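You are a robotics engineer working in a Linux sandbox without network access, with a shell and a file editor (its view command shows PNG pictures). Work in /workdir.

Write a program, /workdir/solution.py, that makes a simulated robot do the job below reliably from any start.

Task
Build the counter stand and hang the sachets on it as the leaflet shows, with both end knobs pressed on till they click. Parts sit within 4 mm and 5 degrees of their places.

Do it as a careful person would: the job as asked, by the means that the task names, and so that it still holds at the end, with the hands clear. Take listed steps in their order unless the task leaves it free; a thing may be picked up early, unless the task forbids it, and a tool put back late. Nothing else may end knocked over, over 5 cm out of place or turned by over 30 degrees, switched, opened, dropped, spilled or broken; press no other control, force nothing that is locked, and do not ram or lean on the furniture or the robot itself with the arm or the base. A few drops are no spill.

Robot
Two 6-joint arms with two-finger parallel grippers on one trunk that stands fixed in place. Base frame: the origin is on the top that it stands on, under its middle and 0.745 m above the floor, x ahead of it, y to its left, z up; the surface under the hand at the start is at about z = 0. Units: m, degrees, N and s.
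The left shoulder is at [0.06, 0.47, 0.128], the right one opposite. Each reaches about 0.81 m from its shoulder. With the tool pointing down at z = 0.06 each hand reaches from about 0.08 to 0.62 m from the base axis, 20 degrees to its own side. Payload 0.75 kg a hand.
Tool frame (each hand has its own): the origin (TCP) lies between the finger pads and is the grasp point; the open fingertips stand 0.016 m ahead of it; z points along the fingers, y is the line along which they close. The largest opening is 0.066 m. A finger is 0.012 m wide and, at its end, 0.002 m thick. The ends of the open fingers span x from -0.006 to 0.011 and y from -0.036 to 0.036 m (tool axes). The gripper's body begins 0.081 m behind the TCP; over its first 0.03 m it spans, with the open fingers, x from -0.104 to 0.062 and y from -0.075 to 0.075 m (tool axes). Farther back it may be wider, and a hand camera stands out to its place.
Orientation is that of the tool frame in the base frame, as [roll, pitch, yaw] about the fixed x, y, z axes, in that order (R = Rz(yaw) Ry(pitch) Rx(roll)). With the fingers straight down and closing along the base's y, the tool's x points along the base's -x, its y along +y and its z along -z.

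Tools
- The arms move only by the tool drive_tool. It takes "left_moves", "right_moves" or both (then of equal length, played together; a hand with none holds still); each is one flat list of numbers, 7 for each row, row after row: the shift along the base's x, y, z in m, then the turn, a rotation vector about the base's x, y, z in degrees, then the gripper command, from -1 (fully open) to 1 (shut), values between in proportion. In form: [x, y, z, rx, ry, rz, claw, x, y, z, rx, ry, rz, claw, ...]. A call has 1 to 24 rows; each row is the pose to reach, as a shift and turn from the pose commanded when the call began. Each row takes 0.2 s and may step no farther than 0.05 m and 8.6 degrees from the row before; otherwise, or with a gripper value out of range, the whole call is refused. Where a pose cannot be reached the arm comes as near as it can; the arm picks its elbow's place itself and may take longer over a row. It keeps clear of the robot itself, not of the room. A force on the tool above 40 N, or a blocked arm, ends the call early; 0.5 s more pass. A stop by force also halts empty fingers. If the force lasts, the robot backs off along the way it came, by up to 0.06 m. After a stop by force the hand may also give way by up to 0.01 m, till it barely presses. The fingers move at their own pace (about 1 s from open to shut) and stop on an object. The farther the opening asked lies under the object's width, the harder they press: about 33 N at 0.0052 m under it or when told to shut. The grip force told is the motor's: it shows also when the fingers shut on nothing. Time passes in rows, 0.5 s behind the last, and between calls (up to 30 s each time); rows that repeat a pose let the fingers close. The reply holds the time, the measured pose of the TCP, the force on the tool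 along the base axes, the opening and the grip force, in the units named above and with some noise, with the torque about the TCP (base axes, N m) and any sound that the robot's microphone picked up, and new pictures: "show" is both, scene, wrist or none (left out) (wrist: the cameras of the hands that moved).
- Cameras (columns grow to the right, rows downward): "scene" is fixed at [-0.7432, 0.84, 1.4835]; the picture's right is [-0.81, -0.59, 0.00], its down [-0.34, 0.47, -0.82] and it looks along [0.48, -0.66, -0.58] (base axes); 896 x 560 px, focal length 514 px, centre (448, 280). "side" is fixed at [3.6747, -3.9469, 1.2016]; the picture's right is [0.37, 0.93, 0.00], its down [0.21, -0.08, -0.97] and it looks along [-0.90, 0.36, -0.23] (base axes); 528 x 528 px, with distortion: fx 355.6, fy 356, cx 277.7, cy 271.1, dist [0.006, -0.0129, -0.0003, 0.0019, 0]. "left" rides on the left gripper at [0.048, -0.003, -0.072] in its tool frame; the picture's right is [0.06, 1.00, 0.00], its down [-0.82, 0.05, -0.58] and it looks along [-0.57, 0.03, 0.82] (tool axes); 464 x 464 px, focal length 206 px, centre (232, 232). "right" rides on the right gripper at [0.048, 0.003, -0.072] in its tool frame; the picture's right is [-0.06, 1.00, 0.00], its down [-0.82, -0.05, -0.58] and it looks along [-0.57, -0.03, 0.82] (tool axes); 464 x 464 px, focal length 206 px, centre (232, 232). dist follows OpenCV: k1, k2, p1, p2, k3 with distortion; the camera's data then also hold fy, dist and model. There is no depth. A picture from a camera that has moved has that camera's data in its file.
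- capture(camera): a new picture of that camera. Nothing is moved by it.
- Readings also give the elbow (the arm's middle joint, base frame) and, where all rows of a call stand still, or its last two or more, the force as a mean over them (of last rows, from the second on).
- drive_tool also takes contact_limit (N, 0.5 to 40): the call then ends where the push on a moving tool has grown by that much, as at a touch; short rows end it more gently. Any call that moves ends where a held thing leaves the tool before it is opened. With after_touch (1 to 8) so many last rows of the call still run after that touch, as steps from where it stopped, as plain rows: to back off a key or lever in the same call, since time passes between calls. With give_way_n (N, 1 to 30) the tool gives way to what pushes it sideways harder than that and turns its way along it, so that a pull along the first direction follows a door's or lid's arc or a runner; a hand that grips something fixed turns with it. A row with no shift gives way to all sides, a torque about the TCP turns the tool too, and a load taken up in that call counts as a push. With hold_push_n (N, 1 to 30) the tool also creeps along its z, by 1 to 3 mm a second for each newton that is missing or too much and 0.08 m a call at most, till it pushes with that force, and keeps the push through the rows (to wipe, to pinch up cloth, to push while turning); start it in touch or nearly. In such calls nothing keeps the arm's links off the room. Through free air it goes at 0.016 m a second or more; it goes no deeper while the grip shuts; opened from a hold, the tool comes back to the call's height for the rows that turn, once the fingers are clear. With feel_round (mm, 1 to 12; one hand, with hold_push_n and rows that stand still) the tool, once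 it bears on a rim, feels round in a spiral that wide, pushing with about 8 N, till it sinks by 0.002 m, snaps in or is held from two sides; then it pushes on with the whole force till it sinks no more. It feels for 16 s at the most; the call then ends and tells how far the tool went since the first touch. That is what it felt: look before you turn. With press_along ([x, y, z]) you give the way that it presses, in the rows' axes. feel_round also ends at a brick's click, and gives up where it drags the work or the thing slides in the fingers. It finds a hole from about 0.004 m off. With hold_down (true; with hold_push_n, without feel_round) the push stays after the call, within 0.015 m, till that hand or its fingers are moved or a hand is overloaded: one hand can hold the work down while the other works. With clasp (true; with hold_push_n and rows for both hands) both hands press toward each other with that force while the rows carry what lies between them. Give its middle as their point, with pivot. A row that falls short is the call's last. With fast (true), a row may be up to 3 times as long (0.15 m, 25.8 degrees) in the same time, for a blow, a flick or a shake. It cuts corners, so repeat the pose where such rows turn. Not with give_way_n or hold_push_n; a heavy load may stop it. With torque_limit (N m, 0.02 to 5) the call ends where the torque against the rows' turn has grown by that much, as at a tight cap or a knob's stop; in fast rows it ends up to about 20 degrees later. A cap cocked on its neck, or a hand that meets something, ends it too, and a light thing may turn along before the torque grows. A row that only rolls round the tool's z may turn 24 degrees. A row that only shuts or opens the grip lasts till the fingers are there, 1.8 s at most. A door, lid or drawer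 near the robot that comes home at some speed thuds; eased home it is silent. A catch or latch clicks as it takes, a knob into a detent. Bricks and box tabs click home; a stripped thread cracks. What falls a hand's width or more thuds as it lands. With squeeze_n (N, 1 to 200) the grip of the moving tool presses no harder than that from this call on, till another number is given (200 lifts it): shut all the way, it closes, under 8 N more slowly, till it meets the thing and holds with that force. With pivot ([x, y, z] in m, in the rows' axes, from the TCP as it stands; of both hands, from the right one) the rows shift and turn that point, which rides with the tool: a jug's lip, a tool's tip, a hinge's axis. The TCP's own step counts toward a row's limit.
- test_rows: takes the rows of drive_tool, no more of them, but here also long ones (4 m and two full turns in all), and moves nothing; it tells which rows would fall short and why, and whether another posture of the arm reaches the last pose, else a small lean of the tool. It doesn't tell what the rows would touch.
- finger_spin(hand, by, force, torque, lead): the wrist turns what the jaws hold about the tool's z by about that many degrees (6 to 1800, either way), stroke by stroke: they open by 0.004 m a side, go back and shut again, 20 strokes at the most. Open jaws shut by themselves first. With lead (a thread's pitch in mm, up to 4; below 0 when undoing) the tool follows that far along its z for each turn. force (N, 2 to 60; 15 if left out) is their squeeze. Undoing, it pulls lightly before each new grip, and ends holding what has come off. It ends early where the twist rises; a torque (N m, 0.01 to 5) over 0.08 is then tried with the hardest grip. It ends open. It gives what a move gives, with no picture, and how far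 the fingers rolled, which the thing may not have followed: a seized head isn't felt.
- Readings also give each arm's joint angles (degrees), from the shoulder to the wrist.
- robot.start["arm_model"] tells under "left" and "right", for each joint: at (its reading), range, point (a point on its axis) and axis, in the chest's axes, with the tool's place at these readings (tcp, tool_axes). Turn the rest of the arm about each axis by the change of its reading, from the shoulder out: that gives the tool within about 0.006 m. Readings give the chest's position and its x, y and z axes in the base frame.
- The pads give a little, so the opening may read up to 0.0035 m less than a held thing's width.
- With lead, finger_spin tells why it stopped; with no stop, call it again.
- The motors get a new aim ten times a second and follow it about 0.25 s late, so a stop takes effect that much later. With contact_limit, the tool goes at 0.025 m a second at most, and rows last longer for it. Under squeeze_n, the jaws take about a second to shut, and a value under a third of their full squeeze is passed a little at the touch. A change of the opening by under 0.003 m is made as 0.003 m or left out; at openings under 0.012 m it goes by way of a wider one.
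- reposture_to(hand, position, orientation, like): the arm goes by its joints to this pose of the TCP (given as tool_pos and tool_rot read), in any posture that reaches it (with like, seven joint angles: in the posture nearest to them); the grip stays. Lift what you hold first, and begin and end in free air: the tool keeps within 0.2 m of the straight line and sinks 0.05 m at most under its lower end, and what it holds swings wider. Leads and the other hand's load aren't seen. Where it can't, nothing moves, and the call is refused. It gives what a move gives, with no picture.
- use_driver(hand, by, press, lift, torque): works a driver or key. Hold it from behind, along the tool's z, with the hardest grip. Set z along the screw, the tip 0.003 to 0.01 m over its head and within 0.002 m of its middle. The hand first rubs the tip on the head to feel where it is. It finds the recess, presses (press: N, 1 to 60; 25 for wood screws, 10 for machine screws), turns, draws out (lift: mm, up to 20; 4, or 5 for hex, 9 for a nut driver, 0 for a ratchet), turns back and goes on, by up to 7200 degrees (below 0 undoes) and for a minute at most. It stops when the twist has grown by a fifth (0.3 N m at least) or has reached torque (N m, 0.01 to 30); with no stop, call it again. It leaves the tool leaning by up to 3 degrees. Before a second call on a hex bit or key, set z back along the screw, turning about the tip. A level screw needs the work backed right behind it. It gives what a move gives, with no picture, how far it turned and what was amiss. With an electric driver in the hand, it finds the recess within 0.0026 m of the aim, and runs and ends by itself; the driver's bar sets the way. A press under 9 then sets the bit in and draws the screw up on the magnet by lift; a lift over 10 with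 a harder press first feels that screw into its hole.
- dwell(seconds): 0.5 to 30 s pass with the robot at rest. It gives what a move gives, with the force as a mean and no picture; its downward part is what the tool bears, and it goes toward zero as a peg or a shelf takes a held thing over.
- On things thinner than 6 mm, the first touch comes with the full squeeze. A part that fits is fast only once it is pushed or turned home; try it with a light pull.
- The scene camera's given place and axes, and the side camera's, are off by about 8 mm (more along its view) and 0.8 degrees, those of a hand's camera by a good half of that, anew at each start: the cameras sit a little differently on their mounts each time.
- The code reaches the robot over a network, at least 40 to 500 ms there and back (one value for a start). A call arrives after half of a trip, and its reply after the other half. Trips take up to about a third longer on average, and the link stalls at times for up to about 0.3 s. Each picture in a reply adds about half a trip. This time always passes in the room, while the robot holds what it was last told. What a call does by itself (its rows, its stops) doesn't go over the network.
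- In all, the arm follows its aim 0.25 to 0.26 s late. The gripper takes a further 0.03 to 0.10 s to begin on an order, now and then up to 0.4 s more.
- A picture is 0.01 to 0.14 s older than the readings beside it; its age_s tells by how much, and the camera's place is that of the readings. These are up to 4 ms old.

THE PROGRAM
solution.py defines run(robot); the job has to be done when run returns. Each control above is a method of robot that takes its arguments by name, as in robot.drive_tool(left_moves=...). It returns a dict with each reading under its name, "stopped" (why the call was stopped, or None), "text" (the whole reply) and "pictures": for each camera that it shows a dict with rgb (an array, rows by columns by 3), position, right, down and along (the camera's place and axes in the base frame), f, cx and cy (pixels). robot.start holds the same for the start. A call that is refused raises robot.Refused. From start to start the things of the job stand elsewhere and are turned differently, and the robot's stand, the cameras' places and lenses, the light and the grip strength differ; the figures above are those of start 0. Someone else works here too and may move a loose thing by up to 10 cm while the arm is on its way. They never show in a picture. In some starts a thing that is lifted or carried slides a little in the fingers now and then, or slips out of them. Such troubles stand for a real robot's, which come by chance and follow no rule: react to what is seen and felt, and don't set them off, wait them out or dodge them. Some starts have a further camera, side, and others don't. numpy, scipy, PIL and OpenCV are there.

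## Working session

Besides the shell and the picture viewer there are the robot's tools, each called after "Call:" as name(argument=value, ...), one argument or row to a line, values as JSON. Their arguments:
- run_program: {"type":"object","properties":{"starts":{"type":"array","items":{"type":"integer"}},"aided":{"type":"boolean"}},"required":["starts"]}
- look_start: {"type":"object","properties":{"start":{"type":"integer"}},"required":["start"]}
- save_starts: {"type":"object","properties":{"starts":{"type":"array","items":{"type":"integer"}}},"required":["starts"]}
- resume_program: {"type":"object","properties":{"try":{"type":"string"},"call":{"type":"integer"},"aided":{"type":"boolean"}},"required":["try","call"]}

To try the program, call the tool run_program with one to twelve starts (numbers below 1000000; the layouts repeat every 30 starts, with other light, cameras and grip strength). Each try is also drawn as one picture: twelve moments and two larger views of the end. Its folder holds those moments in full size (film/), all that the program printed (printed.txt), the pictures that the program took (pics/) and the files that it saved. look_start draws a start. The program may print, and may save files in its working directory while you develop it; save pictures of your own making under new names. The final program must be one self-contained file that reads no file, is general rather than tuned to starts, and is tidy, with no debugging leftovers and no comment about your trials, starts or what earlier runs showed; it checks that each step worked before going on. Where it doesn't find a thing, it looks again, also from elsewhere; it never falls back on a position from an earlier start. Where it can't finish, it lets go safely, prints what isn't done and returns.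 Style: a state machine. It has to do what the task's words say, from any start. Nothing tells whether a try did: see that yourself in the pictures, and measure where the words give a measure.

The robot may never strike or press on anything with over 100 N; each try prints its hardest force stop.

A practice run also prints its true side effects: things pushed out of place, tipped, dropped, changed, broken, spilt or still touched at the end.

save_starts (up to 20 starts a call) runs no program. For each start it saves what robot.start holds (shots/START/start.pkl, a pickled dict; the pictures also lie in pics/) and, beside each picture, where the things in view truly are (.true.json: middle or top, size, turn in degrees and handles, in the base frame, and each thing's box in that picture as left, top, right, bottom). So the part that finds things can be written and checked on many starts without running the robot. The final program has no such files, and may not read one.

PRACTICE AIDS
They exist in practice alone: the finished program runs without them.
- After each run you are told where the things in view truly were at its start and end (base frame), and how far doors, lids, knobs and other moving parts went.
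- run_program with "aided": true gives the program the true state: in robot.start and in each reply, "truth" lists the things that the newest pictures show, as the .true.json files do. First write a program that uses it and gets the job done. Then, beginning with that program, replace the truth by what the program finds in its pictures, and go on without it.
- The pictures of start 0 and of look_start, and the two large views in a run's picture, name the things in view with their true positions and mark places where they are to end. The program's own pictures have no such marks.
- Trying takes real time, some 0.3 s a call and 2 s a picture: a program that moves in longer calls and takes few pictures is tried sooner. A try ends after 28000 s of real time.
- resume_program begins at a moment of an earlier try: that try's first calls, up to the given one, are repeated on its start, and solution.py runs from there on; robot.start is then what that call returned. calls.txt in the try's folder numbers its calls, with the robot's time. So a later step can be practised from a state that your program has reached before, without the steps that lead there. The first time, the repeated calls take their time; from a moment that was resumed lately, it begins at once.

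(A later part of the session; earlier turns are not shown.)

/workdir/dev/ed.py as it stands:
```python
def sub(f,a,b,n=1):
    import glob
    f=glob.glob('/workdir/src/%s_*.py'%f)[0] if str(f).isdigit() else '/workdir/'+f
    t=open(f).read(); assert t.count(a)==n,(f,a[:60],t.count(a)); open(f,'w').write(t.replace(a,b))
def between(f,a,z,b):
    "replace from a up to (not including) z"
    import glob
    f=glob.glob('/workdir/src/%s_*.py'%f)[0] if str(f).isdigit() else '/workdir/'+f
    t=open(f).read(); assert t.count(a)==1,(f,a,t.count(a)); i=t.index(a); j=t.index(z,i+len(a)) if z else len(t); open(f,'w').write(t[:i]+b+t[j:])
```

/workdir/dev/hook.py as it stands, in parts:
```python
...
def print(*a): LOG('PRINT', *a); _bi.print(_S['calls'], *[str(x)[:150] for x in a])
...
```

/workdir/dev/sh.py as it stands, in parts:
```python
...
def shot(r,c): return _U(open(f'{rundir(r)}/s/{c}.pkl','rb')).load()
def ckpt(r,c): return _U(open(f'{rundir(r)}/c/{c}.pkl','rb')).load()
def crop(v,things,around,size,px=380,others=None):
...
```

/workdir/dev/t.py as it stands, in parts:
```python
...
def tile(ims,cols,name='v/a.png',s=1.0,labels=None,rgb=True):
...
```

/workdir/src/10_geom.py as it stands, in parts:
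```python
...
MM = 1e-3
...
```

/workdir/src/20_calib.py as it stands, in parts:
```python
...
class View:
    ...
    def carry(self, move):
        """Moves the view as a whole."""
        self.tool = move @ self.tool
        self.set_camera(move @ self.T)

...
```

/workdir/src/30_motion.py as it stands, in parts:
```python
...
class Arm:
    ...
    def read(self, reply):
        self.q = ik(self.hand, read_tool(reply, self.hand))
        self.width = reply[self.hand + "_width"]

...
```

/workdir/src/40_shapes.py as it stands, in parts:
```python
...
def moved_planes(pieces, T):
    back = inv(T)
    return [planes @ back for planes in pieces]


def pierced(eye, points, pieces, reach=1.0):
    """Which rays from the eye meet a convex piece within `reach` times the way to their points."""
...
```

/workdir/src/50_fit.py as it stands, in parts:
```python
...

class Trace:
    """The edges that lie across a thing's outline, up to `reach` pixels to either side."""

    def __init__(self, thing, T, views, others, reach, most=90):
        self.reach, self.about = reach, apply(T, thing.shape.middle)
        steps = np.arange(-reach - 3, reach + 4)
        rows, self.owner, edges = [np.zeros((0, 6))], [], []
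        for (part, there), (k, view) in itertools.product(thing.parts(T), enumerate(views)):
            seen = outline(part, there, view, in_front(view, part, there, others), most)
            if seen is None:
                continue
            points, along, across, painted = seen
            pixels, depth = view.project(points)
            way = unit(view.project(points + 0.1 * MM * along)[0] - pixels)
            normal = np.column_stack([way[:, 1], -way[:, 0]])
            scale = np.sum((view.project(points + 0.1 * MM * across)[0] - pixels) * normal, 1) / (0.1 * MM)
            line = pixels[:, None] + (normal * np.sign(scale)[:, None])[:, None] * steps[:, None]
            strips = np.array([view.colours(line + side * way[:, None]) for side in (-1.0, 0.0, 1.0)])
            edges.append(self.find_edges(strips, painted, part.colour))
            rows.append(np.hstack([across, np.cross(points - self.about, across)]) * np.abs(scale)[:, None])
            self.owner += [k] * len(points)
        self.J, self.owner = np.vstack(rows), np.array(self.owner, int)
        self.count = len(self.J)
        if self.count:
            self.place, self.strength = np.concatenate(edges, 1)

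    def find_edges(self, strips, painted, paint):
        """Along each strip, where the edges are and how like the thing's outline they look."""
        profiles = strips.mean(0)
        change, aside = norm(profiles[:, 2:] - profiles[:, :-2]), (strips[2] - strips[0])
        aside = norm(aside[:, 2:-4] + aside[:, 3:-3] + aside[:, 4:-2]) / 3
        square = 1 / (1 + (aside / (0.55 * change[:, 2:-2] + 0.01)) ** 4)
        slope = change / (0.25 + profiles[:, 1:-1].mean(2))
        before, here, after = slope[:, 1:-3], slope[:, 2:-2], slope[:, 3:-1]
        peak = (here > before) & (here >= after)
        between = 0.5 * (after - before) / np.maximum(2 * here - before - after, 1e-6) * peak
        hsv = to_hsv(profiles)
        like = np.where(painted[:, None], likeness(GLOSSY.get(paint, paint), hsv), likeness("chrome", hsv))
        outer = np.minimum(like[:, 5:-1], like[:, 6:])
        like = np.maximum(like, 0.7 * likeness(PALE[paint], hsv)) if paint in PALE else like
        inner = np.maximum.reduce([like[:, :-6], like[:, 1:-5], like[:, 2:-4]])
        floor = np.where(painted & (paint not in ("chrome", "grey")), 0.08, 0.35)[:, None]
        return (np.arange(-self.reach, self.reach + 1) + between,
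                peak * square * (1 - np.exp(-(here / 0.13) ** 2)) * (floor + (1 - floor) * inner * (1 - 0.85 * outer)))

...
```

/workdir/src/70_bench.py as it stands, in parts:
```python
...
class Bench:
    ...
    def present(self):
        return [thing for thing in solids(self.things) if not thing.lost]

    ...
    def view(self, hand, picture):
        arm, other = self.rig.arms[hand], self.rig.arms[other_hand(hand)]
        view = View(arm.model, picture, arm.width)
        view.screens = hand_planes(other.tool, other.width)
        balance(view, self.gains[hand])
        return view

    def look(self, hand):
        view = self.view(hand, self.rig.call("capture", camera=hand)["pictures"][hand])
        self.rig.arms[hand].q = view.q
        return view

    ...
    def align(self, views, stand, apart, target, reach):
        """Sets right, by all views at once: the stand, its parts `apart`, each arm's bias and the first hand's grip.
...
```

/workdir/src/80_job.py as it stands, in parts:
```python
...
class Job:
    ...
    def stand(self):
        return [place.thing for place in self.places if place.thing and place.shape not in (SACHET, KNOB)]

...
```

View /workdir/v/a.png

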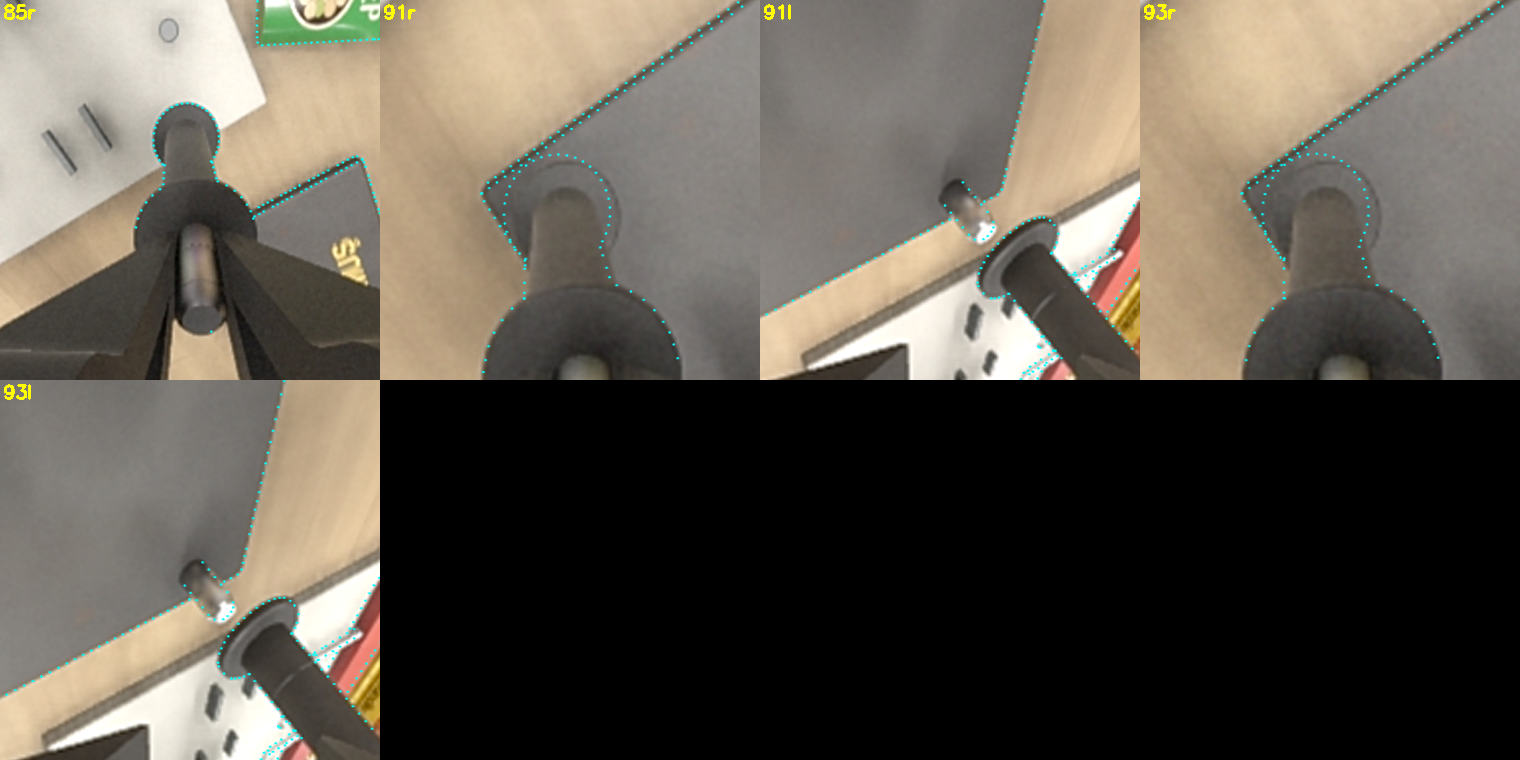

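```bash
cd /workdir && python - <<'E'
exec(open('dev/ed.py').read())
sub(50,'''            edges.append(self.find_edges(strips, painted, part.colour))''','''            backed = painted & pierced(view.eye, points + 1.5 * MM * across, painted_alike(part, others), 9)
            edges.append(self.find_edges(strips, painted, backed, part.colour))''')
sub(50,'''    def find_edges(self, strips, painted, paint):
        """Along each strip, where the edges are and how like the thing's outline they look."""''','''    def find_edges(self, strips, painted, backed, paint):
        """Along each strip, where the edges are and how like the outline they look; `backed` ones lie before like paint."""''')
sub(50,'''        like = np.maximum(like, 0.7''','''        outer = np.where(backed[:, None], 0.8 - 0.6 * outer, outer)
        like = np.maximum(like, 0.7''')
sub(50,'''class Trace:''','''def painted_alike(thing, others):
    """The painted pieces of those other things that look like this one."""
    dark = ("black", "grey")
    return [planes for other in others if other is not thing and (other.colour == thing.colour or {other.colour, thing.colour} <= {*dark})
            for planes in moved_planes(other.shape.painted_planes, other.T)]


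class Trace:''')
E
cat > /tmp/e.py <<'E'
import sys; sys.argv=['x']
exec(open('/workdir/dev/sh.py').read())
def LOG(*a): print(*[np.round(x,1) if isinstance(x,np.ndarray) else round(x,2) if isinstance(x,float) else x for x in a])
job,_,_=ckpt('024_4',85); ims=[]
for c in (91,102):
    D=shot('024_4',c); V=D['views']; b=job.bench; pl=job.carry.place
    for a in job.arms.values(): a.bias=np.eye(4)
    b.align(V,job.stand(),[],D['target'],1.0 if c==91 else .3)
    ims+=[crop(v,b.present(),D['target'],.04) for v in V]
tile(ims,4)
E
python /tmp/e.py
```

```text
  saw r stand 0.93 45 [ 0.1  0.1 -0.3] 0.35
  saw l stand 0.87 80 [ 0.1 -0.1  0. ] 0.17
  saw l black post 0.81 27 [ 0.4 -1.  -0.1] 0.34
  saw r black post 0.54 30 [-0.2 -0.2  0.2] 0.75
  saw worth 91.78 0.4
  saw r black post 0.55 30 [-0.4 -0.2  0.7] 0.4
  saw l black post 0.8 27 [ 0.2 -0.7  0. ] 0.49
  saw l stand 0.87 79 [ 0.1 -0.1 -0. ] 0.39
  saw r stand 0.9 45 [ 0.1 -0.   0.1] 0.78
  saw worth 90.53 0.31
  aligned stand [ 0.1 -0.   0. ] right [-0.   0.1  0.1] left [ 0.1 -0.1 -0. ] black post [-0.2 -0.2  0.3]
  saw r stand 0.92 46 [ 0.1 -0.1 -0.1] 0.23
  saw l stand 0.93 73 [ 0.1 -0.1 -0. ] 0.24
  saw l black post 0.7 31 [ 0.4  0.3 -0.1] 0.54
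  saw r black post 0.54 30 [ 0.  -0.1  0. ] 0.19
  saw worth 94.56 0.48
  aligned stand [ 0. -0.  0.] right [-0.1 -0.2  0.2] left [ 0.2 -0.1 -0.1] black post [ 0.1 -0.   0. ]
```

View /workdir/v/a.png

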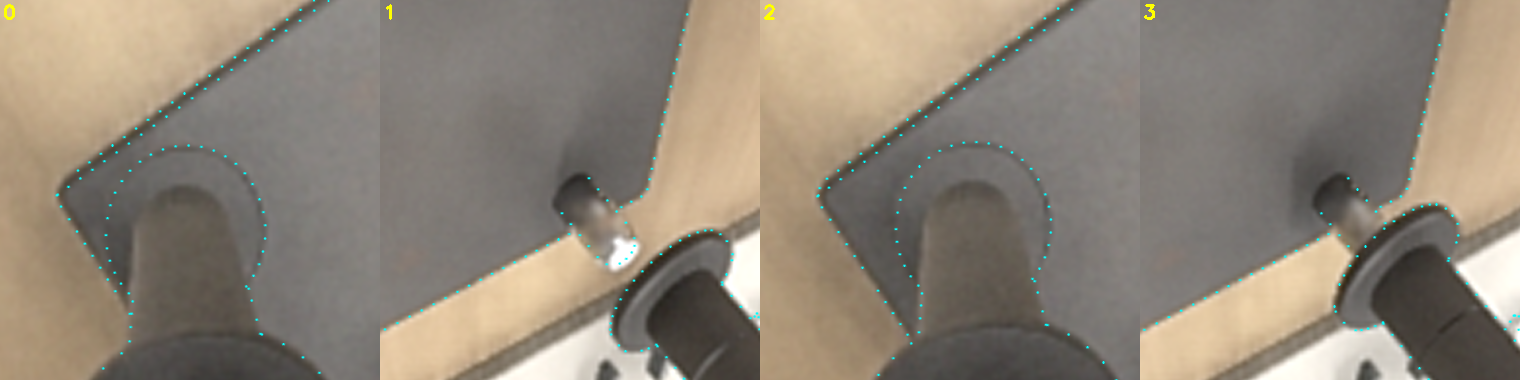

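```bash
cd /workdir && ls src dev && wc -l src/* && cat dev/build.sh
```

```text
dev:
build.sh
cache.py
dry.py
e_fine.py
e_probe.py
e_survey.py
ed.py
err.py
ex.py
fit.py
fr.py
hook.py
lg.sh
meas.py
par.sh
rec.py
sfm.py
sh.py
t.py
u.py
why.py

src:
10_geom.py
20_calib.py
30_motion.py
40_shapes.py
50_fit.py
55_detect.py
60_room.py
62_grasps.py
65_plan.py
70_bench.py
80_job.py
   202 src/10_geom.py
   239 src/20_calib.py
   200 src/30_motion.py
   215 src/40_shapes.py
   260 src/50_fit.py
   290 src/55_detect.py
   166 src/60_room.py
   144 src/62_grasps.py
   230 src/65_plan.py
   227 src/70_bench.py
   479 src/80_job.py
  2652 total
#!/bin/sh
# sh dev/build.sh dev [checkpoint [exp.py]] : src + hook -> solution.py ;  sh dev/build.sh : final
cd /workdir
if [ -n "$1" ]; then
  { echo "import os"; echo "os.environ['OPENBLAS_NUM_THREADS']='1'"; for f in src/*.py $3; do cat $f; echo; echo; done
    echo "RESUME='$2'"; echo "STATES=[n for n in 'survey choose search clear_way walk pick park bring engage lower press release check hand_over inspect recover finish'.split() if hasattr(Job,n)]"; cat dev/hook.py; } > solution.py
else
  python - <<'P'
import glob
t='\n\n\n'.join(open(f).read().strip('\n') for f in sorted(glob.glob('src/*.py')))+'\n'
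open('solution.py','w').write(''.join(l for l in t.splitlines(True) if not l.rstrip().endswith('#dev')))
P
fi
python -m py_compile solution.py && wc -l solution.py
```

```bash
cd /workdir && cat src/10_geom.py src/20_calib.py
```

```text
import functools
import itertools
import math
from collections import namedtuple

import cv2
import numpy as np
from scipy import ndimage, sparse
from scipy.sparse.csgraph import connected_components
from scipy.spatial import ConvexHull, cKDTree
from scipy.spatial.transform import Rotation

cv2.setNumThreads(1)

# ----------------------------------------------------------------------------
# Geometry.  Poses are 4 x 4 matrices; lengths are metres, angles radians.
# ----------------------------------------------------------------------------
MM = 1e-3
DEG = math.pi / 180
EX, EY, EZ = np.eye(3)


def unit(v):
    v = np.asarray(v, float)
    return v / np.maximum(np.linalg.norm(v, axis=-1, keepdims=True), 1e-12)


def norm(v):
    return np.linalg.norm(v, axis=-1)


def skew(v):
    s = np.zeros(v.shape[:-1] + (3, 3))
    s[..., 0, 1], s[..., 0, 2], s[..., 1, 2] = -v[..., 2], v[..., 1], -v[..., 0]
    return s - s.swapaxes(-1, -2)


def rot(rotvec):
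    return cv2.Rodrigues(np.asarray(rotvec, float).reshape(3, 1))[0]


def rotvec(R):
    return Rotation.from_matrix(R).as_rotvec()


def axis_rot(axis, angle):
    """Turn(s) about the coordinate axis 0, 1 or 2."""
    c, s = np.cos(angle), np.sin(angle)
    i, j = (axis + 1) % 3, (axis + 2) % 3
    R = np.zeros(np.shape(angle) + (3, 3))
    R[..., axis, axis] = 1
    R[..., i, i], R[..., j, j], R[..., j, i], R[..., i, j] = c, c, s, -s
    return R


def pose(p=(0, 0, 0), R=np.eye(3)):
    p, R = np.asarray(p, float), np.asarray(R, float)
    T = np.zeros(np.broadcast_shapes(p.shape[:-1], R.shape[:-2]) + (4, 4))
    T[..., :3, :3], T[..., :3, 3], T[..., 3, 3] = R, p, 1
    return T


def flat_pose(x, y, z, yaw):
    return pose((x, y, z), axis_rot(2, yaw))


def inv(T):
    Rt = T[..., :3, :3].swapaxes(-1, -2)
    return pose(-(Rt @ T[..., :3, 3:])[..., 0], Rt)


def apply(T, points):
    return np.asarray(points, float) @ T[:3, :3].T + T[:3, 3]


def shifted(T, d):
    T = T.copy()
    T[..., :3, 3] += d
    return T


def turned(T, R, about):
    """T turned by R (base axes) about a point."""
    return pose(about - R @ about, R) @ T


def blend(A, B, s):
    turn = rotvec(B[:3, :3] @ A[:3, :3].T)
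    return pose(A[:3, 3] + s * (B[:3, 3] - A[:3, 3]), rot(s * turn) @ A[:3, :3])


def gap(A, B):
    """Distance and angle between two poses."""
    cos = (np.sum(A[:3, :3] * B[:3, :3]) - 1) / 2
    return norm(A[:3, 3] - B[:3, 3]), math.acos(np.clip(cos, -1, 1))


def angle(u, v):
    return math.acos(np.clip(unit(u) @ unit(v), -1, 1))


def wrap(a):
    return (a + math.pi) % (2 * math.pi) - math.pi


def yaw_of(v):
    return math.atan2(v[1], v[0])


def frame(z, x):
    """Axes with the given z and with x as near as can be to the given x."""
    z = unit(z)
    x = unit(np.asarray(x, float) - z * (z @ x))
    return np.column_stack([x, np.cross(z, x), z])


def swing(u, v):
    """The smallest turn that takes direction u to direction v."""
    return rot(unit(np.cross(u, v)) * angle(u, v))


def hand_axes(yaw, lean=0.0, roll=0.0):
    """Fingers down, leaning toward `yaw`; unrolled, the camera looks that way too."""
    return axis_rot(2, yaw) @ axis_rot(1, math.pi - lean) @ axis_rot(2, roll)


# ----------------------------------------------------------------------------
# Arm kinematics.  Joints: waist, shoulder, elbow, forearm, wrist, tool roll.
# ----------------------------------------------------------------------------
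HANDS = ("left", "right")
SHOULDER = {"left": np.array([0.06, 0.47, 0.128]), "right": np.array([0.06, -0.47, 0.128])}
JOINT_SIGN = {"left": np.array([-1, 1, 1, -1, 1, -1]), "right": np.ones(6)}
UPPER_ARM = np.array([0.05955, 0.0, 0.3])
FOREARM, HAND_LENGTH = 0.3, 0.1997
TOOL_AXES = np.array([[0, 0, 1.0], [0, 1, 0], [-1, 0, 0]])
JOINT_LOW = np.array([-170, -98, 14, -165, -100, -170]) * DEG
JOINT_HIGH = np.array([170, 66, 168, 165, 122, 170]) * DEG


def chain(hand, q):
    """Elbow, wrist, joint axes and tool pose; q may be a stack of joint vectors."""
    A0 = axis_rot(2, q[..., 0])
    elbow = SHOULDER[hand] + A0 @ axis_rot(1, q[..., 1]) @ UPPER_ARM
    A2 = A0 @ axis_rot(1, q[..., 1] + q[..., 2] - math.pi / 2)
    wrist = elbow + A2[..., 0] * FOREARM
    A4 = A2 @ axis_rot(0, q[..., 3]) @ axis_rot(1, q[..., 4])
    axes = np.stack([A0[..., 2], A0[..., 1], A0[..., 1], A2[..., 0], A4[..., 1], A4[..., 0]], -2)
    tool = pose(wrist + A4[..., 0] * HAND_LENGTH, A4 @ axis_rot(0, q[..., 5]) @ TOOL_AXES)
    return elbow, wrist, axes, tool


def fk(hand, q):
    return chain(hand, q)[3]


def ik(hand, T):
    """Joints for tool pose(s), elbow up and wrist bent down; NaN out of reach."""
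    w = T[..., :3, 3] - T[..., :3, 2] * HAND_LENGTH - SHOULDER[hand]
    r, d, a = np.hypot(w[..., 0], w[..., 1]), norm(w), norm(UPPER_ARM)
    cos = (a * a + d * d - FOREARM ** 2) / (2 * a * d)
    rise = np.arctan2(w[..., 2], r) + np.arccos(np.where(np.abs(cos) <= 1, cos, np.nan))
    q0 = np.arctan2(w[..., 1], w[..., 0])
    q1 = math.pi / 2 - rise - math.atan2(UPPER_ARM[0], UPPER_ARM[2])
    slope = np.arctan2(w[..., 2] - a * np.sin(rise), r - a * np.cos(rise))
    M = (axis_rot(2, q0) @ axis_rot(1, -slope)).swapaxes(-1, -2) @ T[..., :3, :3] @ TOOL_AXES.T
    return np.stack([q0, q1, math.pi / 2 - q1 - slope,
                     np.arctan2(M[..., 1, 0], -M[..., 2, 0]),
                     np.arccos(np.clip(M[..., 0, 0], -1, 1)),
                     np.arctan2(M[..., 0, 1], M[..., 0, 2])], -1)


def moments(hand, q, loads):
    """The joint torques of forces (last joint that bears it, force, place), given the arm's points."""
    elbow, wrist, axes, tool = chain(hand, q)
    shoulder = SHOULDER[hand] + 0 * elbow
    points = np.stack([shoulder, shoulder, elbow, elbow, wrist, wrist], -2)
    return sum((np.arange(6) <= last) * np.sum(axes * np.cross(at[..., None, :] - points, force), -1)
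               for last, force, at in loads(shoulder, elbow, wrist, tool))


def gravity_torque(hand, q, load=0.0):
    """What the arm's weight and a load at the TCP (kg) put on each joint."""
    return -moments(hand, q, lambda shoulder, elbow, wrist, tool: [
        (1, 0.8 * 9.8 * EZ, 0.4 * shoulder + 0.6 * elbow), (2, 0.6 * 9.8 * EZ, 0.55 * elbow + 0.45 * wrist),
        (5, 0.75 * 9.8 * EZ, tool[..., :3, :] @ (-0.012, 0, -0.125, 1)), (5, load * 9.8 * EZ, tool[..., :3, 3])])


def push_torque(hand, q, force):
    """What the joints must give for the TCP to push with a force."""
    return moments(hand, q, lambda shoulder, elbow, wrist, tool: [(5, force, tool[..., :3, 3])])


def read_tool(reply, hand):
    R = Rotation.from_euler("xyz", reply[hand + "_tool_rot"], degrees=True).as_matrix()
    return pose(reply[hand + "_tool_pos"], R)


def read_camera(picture):
    axes = np.array([picture["right"], picture["down"], picture["along"]], float).T
    return pose(picture["position"], Rotation.from_matrix(axes).as_matrix())


# ----------------------------------------------------------------------------
# Calibration.  The readings are off by joint offsets, a tilt of each arm's
# base and the camera's seat; a bundle adjustment on the hand pictures finds them.
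# ----------------------------------------------------------------------------
class ArmModel:
    """Turns read poses into true ones and back."""
    OFFSET, TILT, SHIFT, CAM_SHIFT, CAM_TURN, FLEX = (
        slice(0, 6), slice(6, 8), slice(8, 11), slice(11, 14), slice(14, 17), slice(17, 20))
    SIGMA = np.r_[[2 * DEG] * 6, [0.5 * DEG] * 2, [0.7 * MM] * 3, [4 * MM] * 3, [0.3 * DEG] * 3,
                  [0.05 * DEG, 0.1 * DEG, 0.2 * DEG]]

    def __init__(self, hand, nominal_mount):
        self.hand = hand
        self.nominal_mount = nominal_mount
        self.params = np.zeros(len(self.SIGMA))

    def base(self, params):
        R = rot([*params[self.TILT], 0])
        return shifted(turned(np.eye(4), R, SHOULDER[self.hand]), params[self.SHIFT])

    def mount(self, params=None):
        params = self.params if params is None else params
        return pose(self.nominal_mount[:3, 3] + params[self.CAM_SHIFT],
                    rot(params[self.CAM_TURN]) @ self.nominal_mount[:3, :3])

    def offsets(self, q, params):
        flex = np.zeros(6)
        flex[[1, 2, 4]] = params[self.FLEX]
        return params[self.OFFSET] + flex * gravity_torque(self.hand, q)

    def tool(self, q, params=None):
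        """True tool pose at read joints q."""
        params = self.params if params is None else params
        return self.base(params) @ fk(self.hand, q + self.offsets(q, params))

    def limbs(self, q):
        """True elbow, wrist and tool pose at read joints q."""
        elbow, wrist, _, tool = chain(self.hand, q + self.params[self.OFFSET])
        base = self.base(self.params)
        return apply(base, elbow), apply(base, wrist), base @ tool

    def rough_joints(self, T):
        """Read joints for true tool pose(s), leaving out the flex."""
        return ik(self.hand, inv(self.base(self.params)) @ T) - self.params[self.OFFSET]

    def joints(self, T):
        q = self.rough_joints(T)
        return q + self.params[self.OFFSET] - self.offsets(q, self.params)


class View:
    """One picture from a hand camera with the arm's state when it was taken."""

    def __init__(self, model, picture, width):
        self.model, self.hand, self.width = model, model.hand, width
        self.rgb = np.ascontiguousarray(picture["rgb"])
        self.f = float(picture["f"])
        self.centre = np.array([picture["cx"], picture["cy"]]) - 0.5
        self.read = read_camera(picture)
        self.gain = np.ones(3, np.float32)
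        self.screens = []
        self.place()

    def place(self):
        self.q = ik(self.hand, self.read @ inv(self.model.nominal_mount))
        self.tool = self.model.tool(self.q)
        self.set_camera(self.tool @ self.model.mount())

    def set_camera(self, T):
        self.T, self.eye, self.R = T, T[:3, 3], T[:3, :3]

    def carry(self, move):
        """Moves the view as a whole."""
        self.tool = move @ self.tool
        self.set_camera(move @ self.T)

    def project(self, points):
        """Pixels and depths of base-frame points."""
        c = (points - self.eye) @ self.R
        return c[..., :2] / np.maximum(c[..., 2:], 5 * MM) * self.f + self.centre, c[..., 2]

    def rays(self, pixels):
        n = (np.asarray(pixels, float) - self.centre) / self.f
        return unit(np.concatenate([n, np.ones(n.shape[:-1] + (1,))], -1) @ self.R.T)

    def on_plane(self, pixels, z):
        d = self.rays(pixels)
        return self.eye + d * ((z - self.eye[2]) / np.minimum(d[..., 2], -1e-3))[..., None]

    def colours(self, pixels):
        """Balanced colours (0..1) at a two-dimensional array of pixels."""
        samples = cv2.remap(self.rgb, pixels.astype(np.float32), None, cv2.INTER_LINEAR, borderMode=cv2.BORDER_REPLICATE)
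        return samples * (self.gain / 255)

    def inside(self, pixels, depth, border=2):
        h, w = self.rgb.shape[:2]
        u, v = pixels[..., 0], pixels[..., 1]
        return (depth > 0.01) & (u >= border) & (v >= border) & (u <= w - 1 - border) & (v <= h - 1 - border)


def steady_dark(views):
    """Per pixel, how bright it gets over the views: only the fingers stay dark."""
    return np.percentile([v.rgb.max(2) for v in views], 80, axis=0).astype(np.float32)


def feature_tracks(views):
    """SIFT tracks as (view index, track index, pixel) per observation."""
    sift = cv2.SIFT_create(900, contrastThreshold=0.012, enable_precise_upscale=True)
    fingers = {h: cv2.dilate((steady_dark([v for v in views if v.hand == h]) < 75).astype(np.uint8),
                             np.ones((9, 9), np.uint8)) for h in HANDS}
    pixels, descriptors, rays = [], [], []
    for view in views:
        keys, d = sift.detectAndCompute(cv2.cvtColor(view.rgb, cv2.COLOR_RGB2GRAY), 1 - fingers[view.hand])
        pixels.append(np.array([k.pt for k in keys]))
        descriptors.append(np.sqrt(d / d.sum(1, keepdims=True)))
        rays.append(view.rays(pixels[-1]))
    first = np.cumsum([0] + [len(p) for p in pixels])
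    links = []
    for a, b in itertools.combinations(range(len(views)), 2):
        A, B = views[a], views[b]
        if A.R[:, 2] @ B.R[:, 2] < 0.35:
            continue
        alike = descriptors[a] @ descriptors[b].T
        i, j = np.arange(len(alike)), alike.argmax(1)
        best, mutual = alike[i, j], alike.max(0)[j] == alike[i, j]
        alike[i, j] = 0
        off_plane = np.abs(np.sum(np.cross(rays[a], rays[b][j]) * unit(A.eye - B.eye), 1))
        keep = mutual & (1 - best < 0.64 * (1 - alike.max(1))) & (off_plane < 0.2)
        i, j = i[keep], j[keep]
        if len(i) < 14:
            continue
        _, inliers = cv2.findEssentialMat((pixels[a][i] - A.centre) / A.f, (pixels[b][j] - B.centre) / B.f,
                                          np.eye(3), cv2.USAC_FAST, 0.99, 1.0 / A.f)
        if inliers is not None and inliers.sum() >= 12:
            keep = inliers.ravel() > 0
            links.append(np.column_stack([i[keep] + first[a], j[keep] + first[b]]))
    links = np.vstack(links)
    graph = sparse.coo_matrix((np.ones(len(links)), links.T), (first[-1], first[-1]))
    track = connected_components(graph, directed=False)[1]
    owner = np.repeat(np.arange(len(views)), np.diff(first))
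    length = np.bincount(track)
    distinct = np.bincount(np.unique(track * len(views) + owner) // len(views))
    keep = ((length >= 3) & (length == distinct))[track]
    return owner[keep], np.unique(track[keep], return_inverse=True)[1], np.vstack(pixels)[keep]


def camera_jacobian(view):
    """How the view's camera shifts and turns with each parameter of its arm."""
    model, columns = view.model, []
    T0 = model.tool(view.q) @ model.mount()
    for step in np.eye(len(model.params)) * 1e-5:
        T = model.tool(view.q, model.params + step) @ model.mount(model.params + step)
        turn = T[:3, :3] @ T0[:3, :3].T
        columns.append(np.r_[T[:3, 3] - T0[:3, 3], turn[2, 1], turn[0, 2], turn[1, 0]] / 1e-5)
    return np.array(columns).T


class Bundle:
    """Fits both arm models to the feature tracks of a set of views."""
    VIEW_SIGMA = np.r_[[0.15 * MM] * 3, [0.02 * DEG] * 3]
    PIXEL_SIGMA = 0.5

    def __init__(self, models, views):
        self.models, self.views = models, views
        self.owner, self.track, self.pixels = feature_tracks(views)
        self.count = self.track.max() + 1
        some = np.zeros(self.count, int)
        some[self.track] = np.arange(len(self.track))
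        self.origin = np.array([views[k].eye for k in self.owner[some]])
        self.bearing = np.array([views[self.owner[i]].rays(self.pixels[i]) for i in some])
        self.nearness = np.full(self.count, 2.0)
        self.noise = np.zeros((len(views), 6))
        self.error = np.zeros(len(self.track))

    def points(self):
        return self.origin + self.bearing / self.nearness[:, None]

    def sure_points(self):
        return self.points()[np.bincount(self.track, self.error) < 0.6 * np.bincount(self.track)]

    def step(self, scale, extra=None):
        """One robust Gauss-Newton step; `extra` adds (Hessian, gradient) on the arm parameters."""
        views, k, t, n, m = self.views, self.owner, self.track, self.count, len(self.views)
        eye = np.array([v.eye for v in views]) + self.noise[:, :3]
        Rt = np.array([rot(e[3:]) @ v.R for v, e in zip(views, self.noise)])[k].swapaxes(1, 2)
        f, centre = np.array([v.f for v in views])[k, None], np.array([v.centre for v in views])[k]
        u1 = unit(np.cross(self.bearing, (0.3, 0.5, 0.8)))
        u2 = np.cross(self.bearing, u1)
        world = self.bearing[t] + self.nearness[t, None] * (self.origin[t] - eye[k])
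        c = (Rt @ world[..., None])[..., 0]
        z = np.maximum(c[:, 2:], 0.05)
        miss = c[:, :2] / z * f + centre - self.pixels
        self.error = norm(miss)
        weight = 1 / np.sqrt(1 + (self.error[:, None] / scale) ** 2) / self.PIXEL_SIGMA
        J = np.concatenate([np.broadcast_to(np.eye(2), (len(k), 2, 2)), -(c[:, :2] / z)[..., None]], 2)
        J = J @ Rt * (f / z * weight)[..., None]
        miss = (miss * weight)[..., None]
        Jc = np.concatenate([-J * self.nearness[t, None, None], J @ skew(world)], 2)
        Jp = J @ np.stack([u1[t], u2[t], self.origin[t] - eye[k]], 2)

        def summed(index, size, values):
            total = np.zeros((size,) + values.shape[1:])
            np.add.at(total, index, values)
            return total

        def diagonal(blocks):
            return sparse.bsr_matrix((blocks, np.arange(len(blocks)), np.arange(len(blocks) + 1))).tocsr()

        JcT, JpT = Jc.swapaxes(1, 2), Jp.swapaxes(1, 2)
        point_inverse = diagonal(np.linalg.inv(summed(t, n, JpT @ Jp) + np.diag([1, 1, 0.3])))
        point_gradient = summed(t, n, JpT @ miss).ravel()
        rows, columns = np.broadcast_arrays(6 * k[:, None, None] + np.arange(6)[:, None],
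                                            3 * t[:, None, None] + np.arange(3))
        mixed = sparse.csr_matrix(((JcT @ Jp).ravel(), (rows.ravel(), columns.ravel())), (6 * m, 3 * n))
        S = (diagonal(summed(k, m, JcT @ Jc)) - mixed @ point_inverse @ mixed.T).toarray()
        g = summed(k, m, JcT @ miss).ravel() - mixed @ (point_inverse @ point_gradient)

        size = len(ArmModel.SIGMA)
        A = np.hstack([np.zeros((6 * m, 2 * size)), np.eye(6 * m)])
        for i, view in enumerate(views):
            at = HANDS.index(view.hand) * size
            A[6 * i:6 * i + 6, at:at + size] = camera_jacobian(view)
        prior = np.r_[ArmModel.SIGMA, ArmModel.SIGMA, np.tile(self.VIEW_SIGMA, m)] ** -2.0
        now = np.r_[self.models["left"].params, self.models["right"].params, self.noise.ravel()]
        H, g = A.T @ S @ A + np.diag(prior), A.T @ g + prior * now
        if extra is not None:
            H[:2 * size, :2 * size] += extra[0]
            g[:2 * size] += extra[1]
        change = -np.linalg.solve(H, g)
        moved = -(point_inverse @ (point_gradient + mixed.T @ (A @ change))).reshape(n, 3)
        for i, hand in enumerate(HANDS):
            self.models[hand].params += change[i * size:(i + 1) * size]
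        self.noise += change[2 * size:].reshape(m, 6)
        self.bearing = unit(self.bearing + u1 * moved[:, :1] + u2 * moved[:, 1:2])
        self.nearness = np.clip(self.nearness + moved[:, 2], 0.05, 15)
        for view in views:
            view.place()
```

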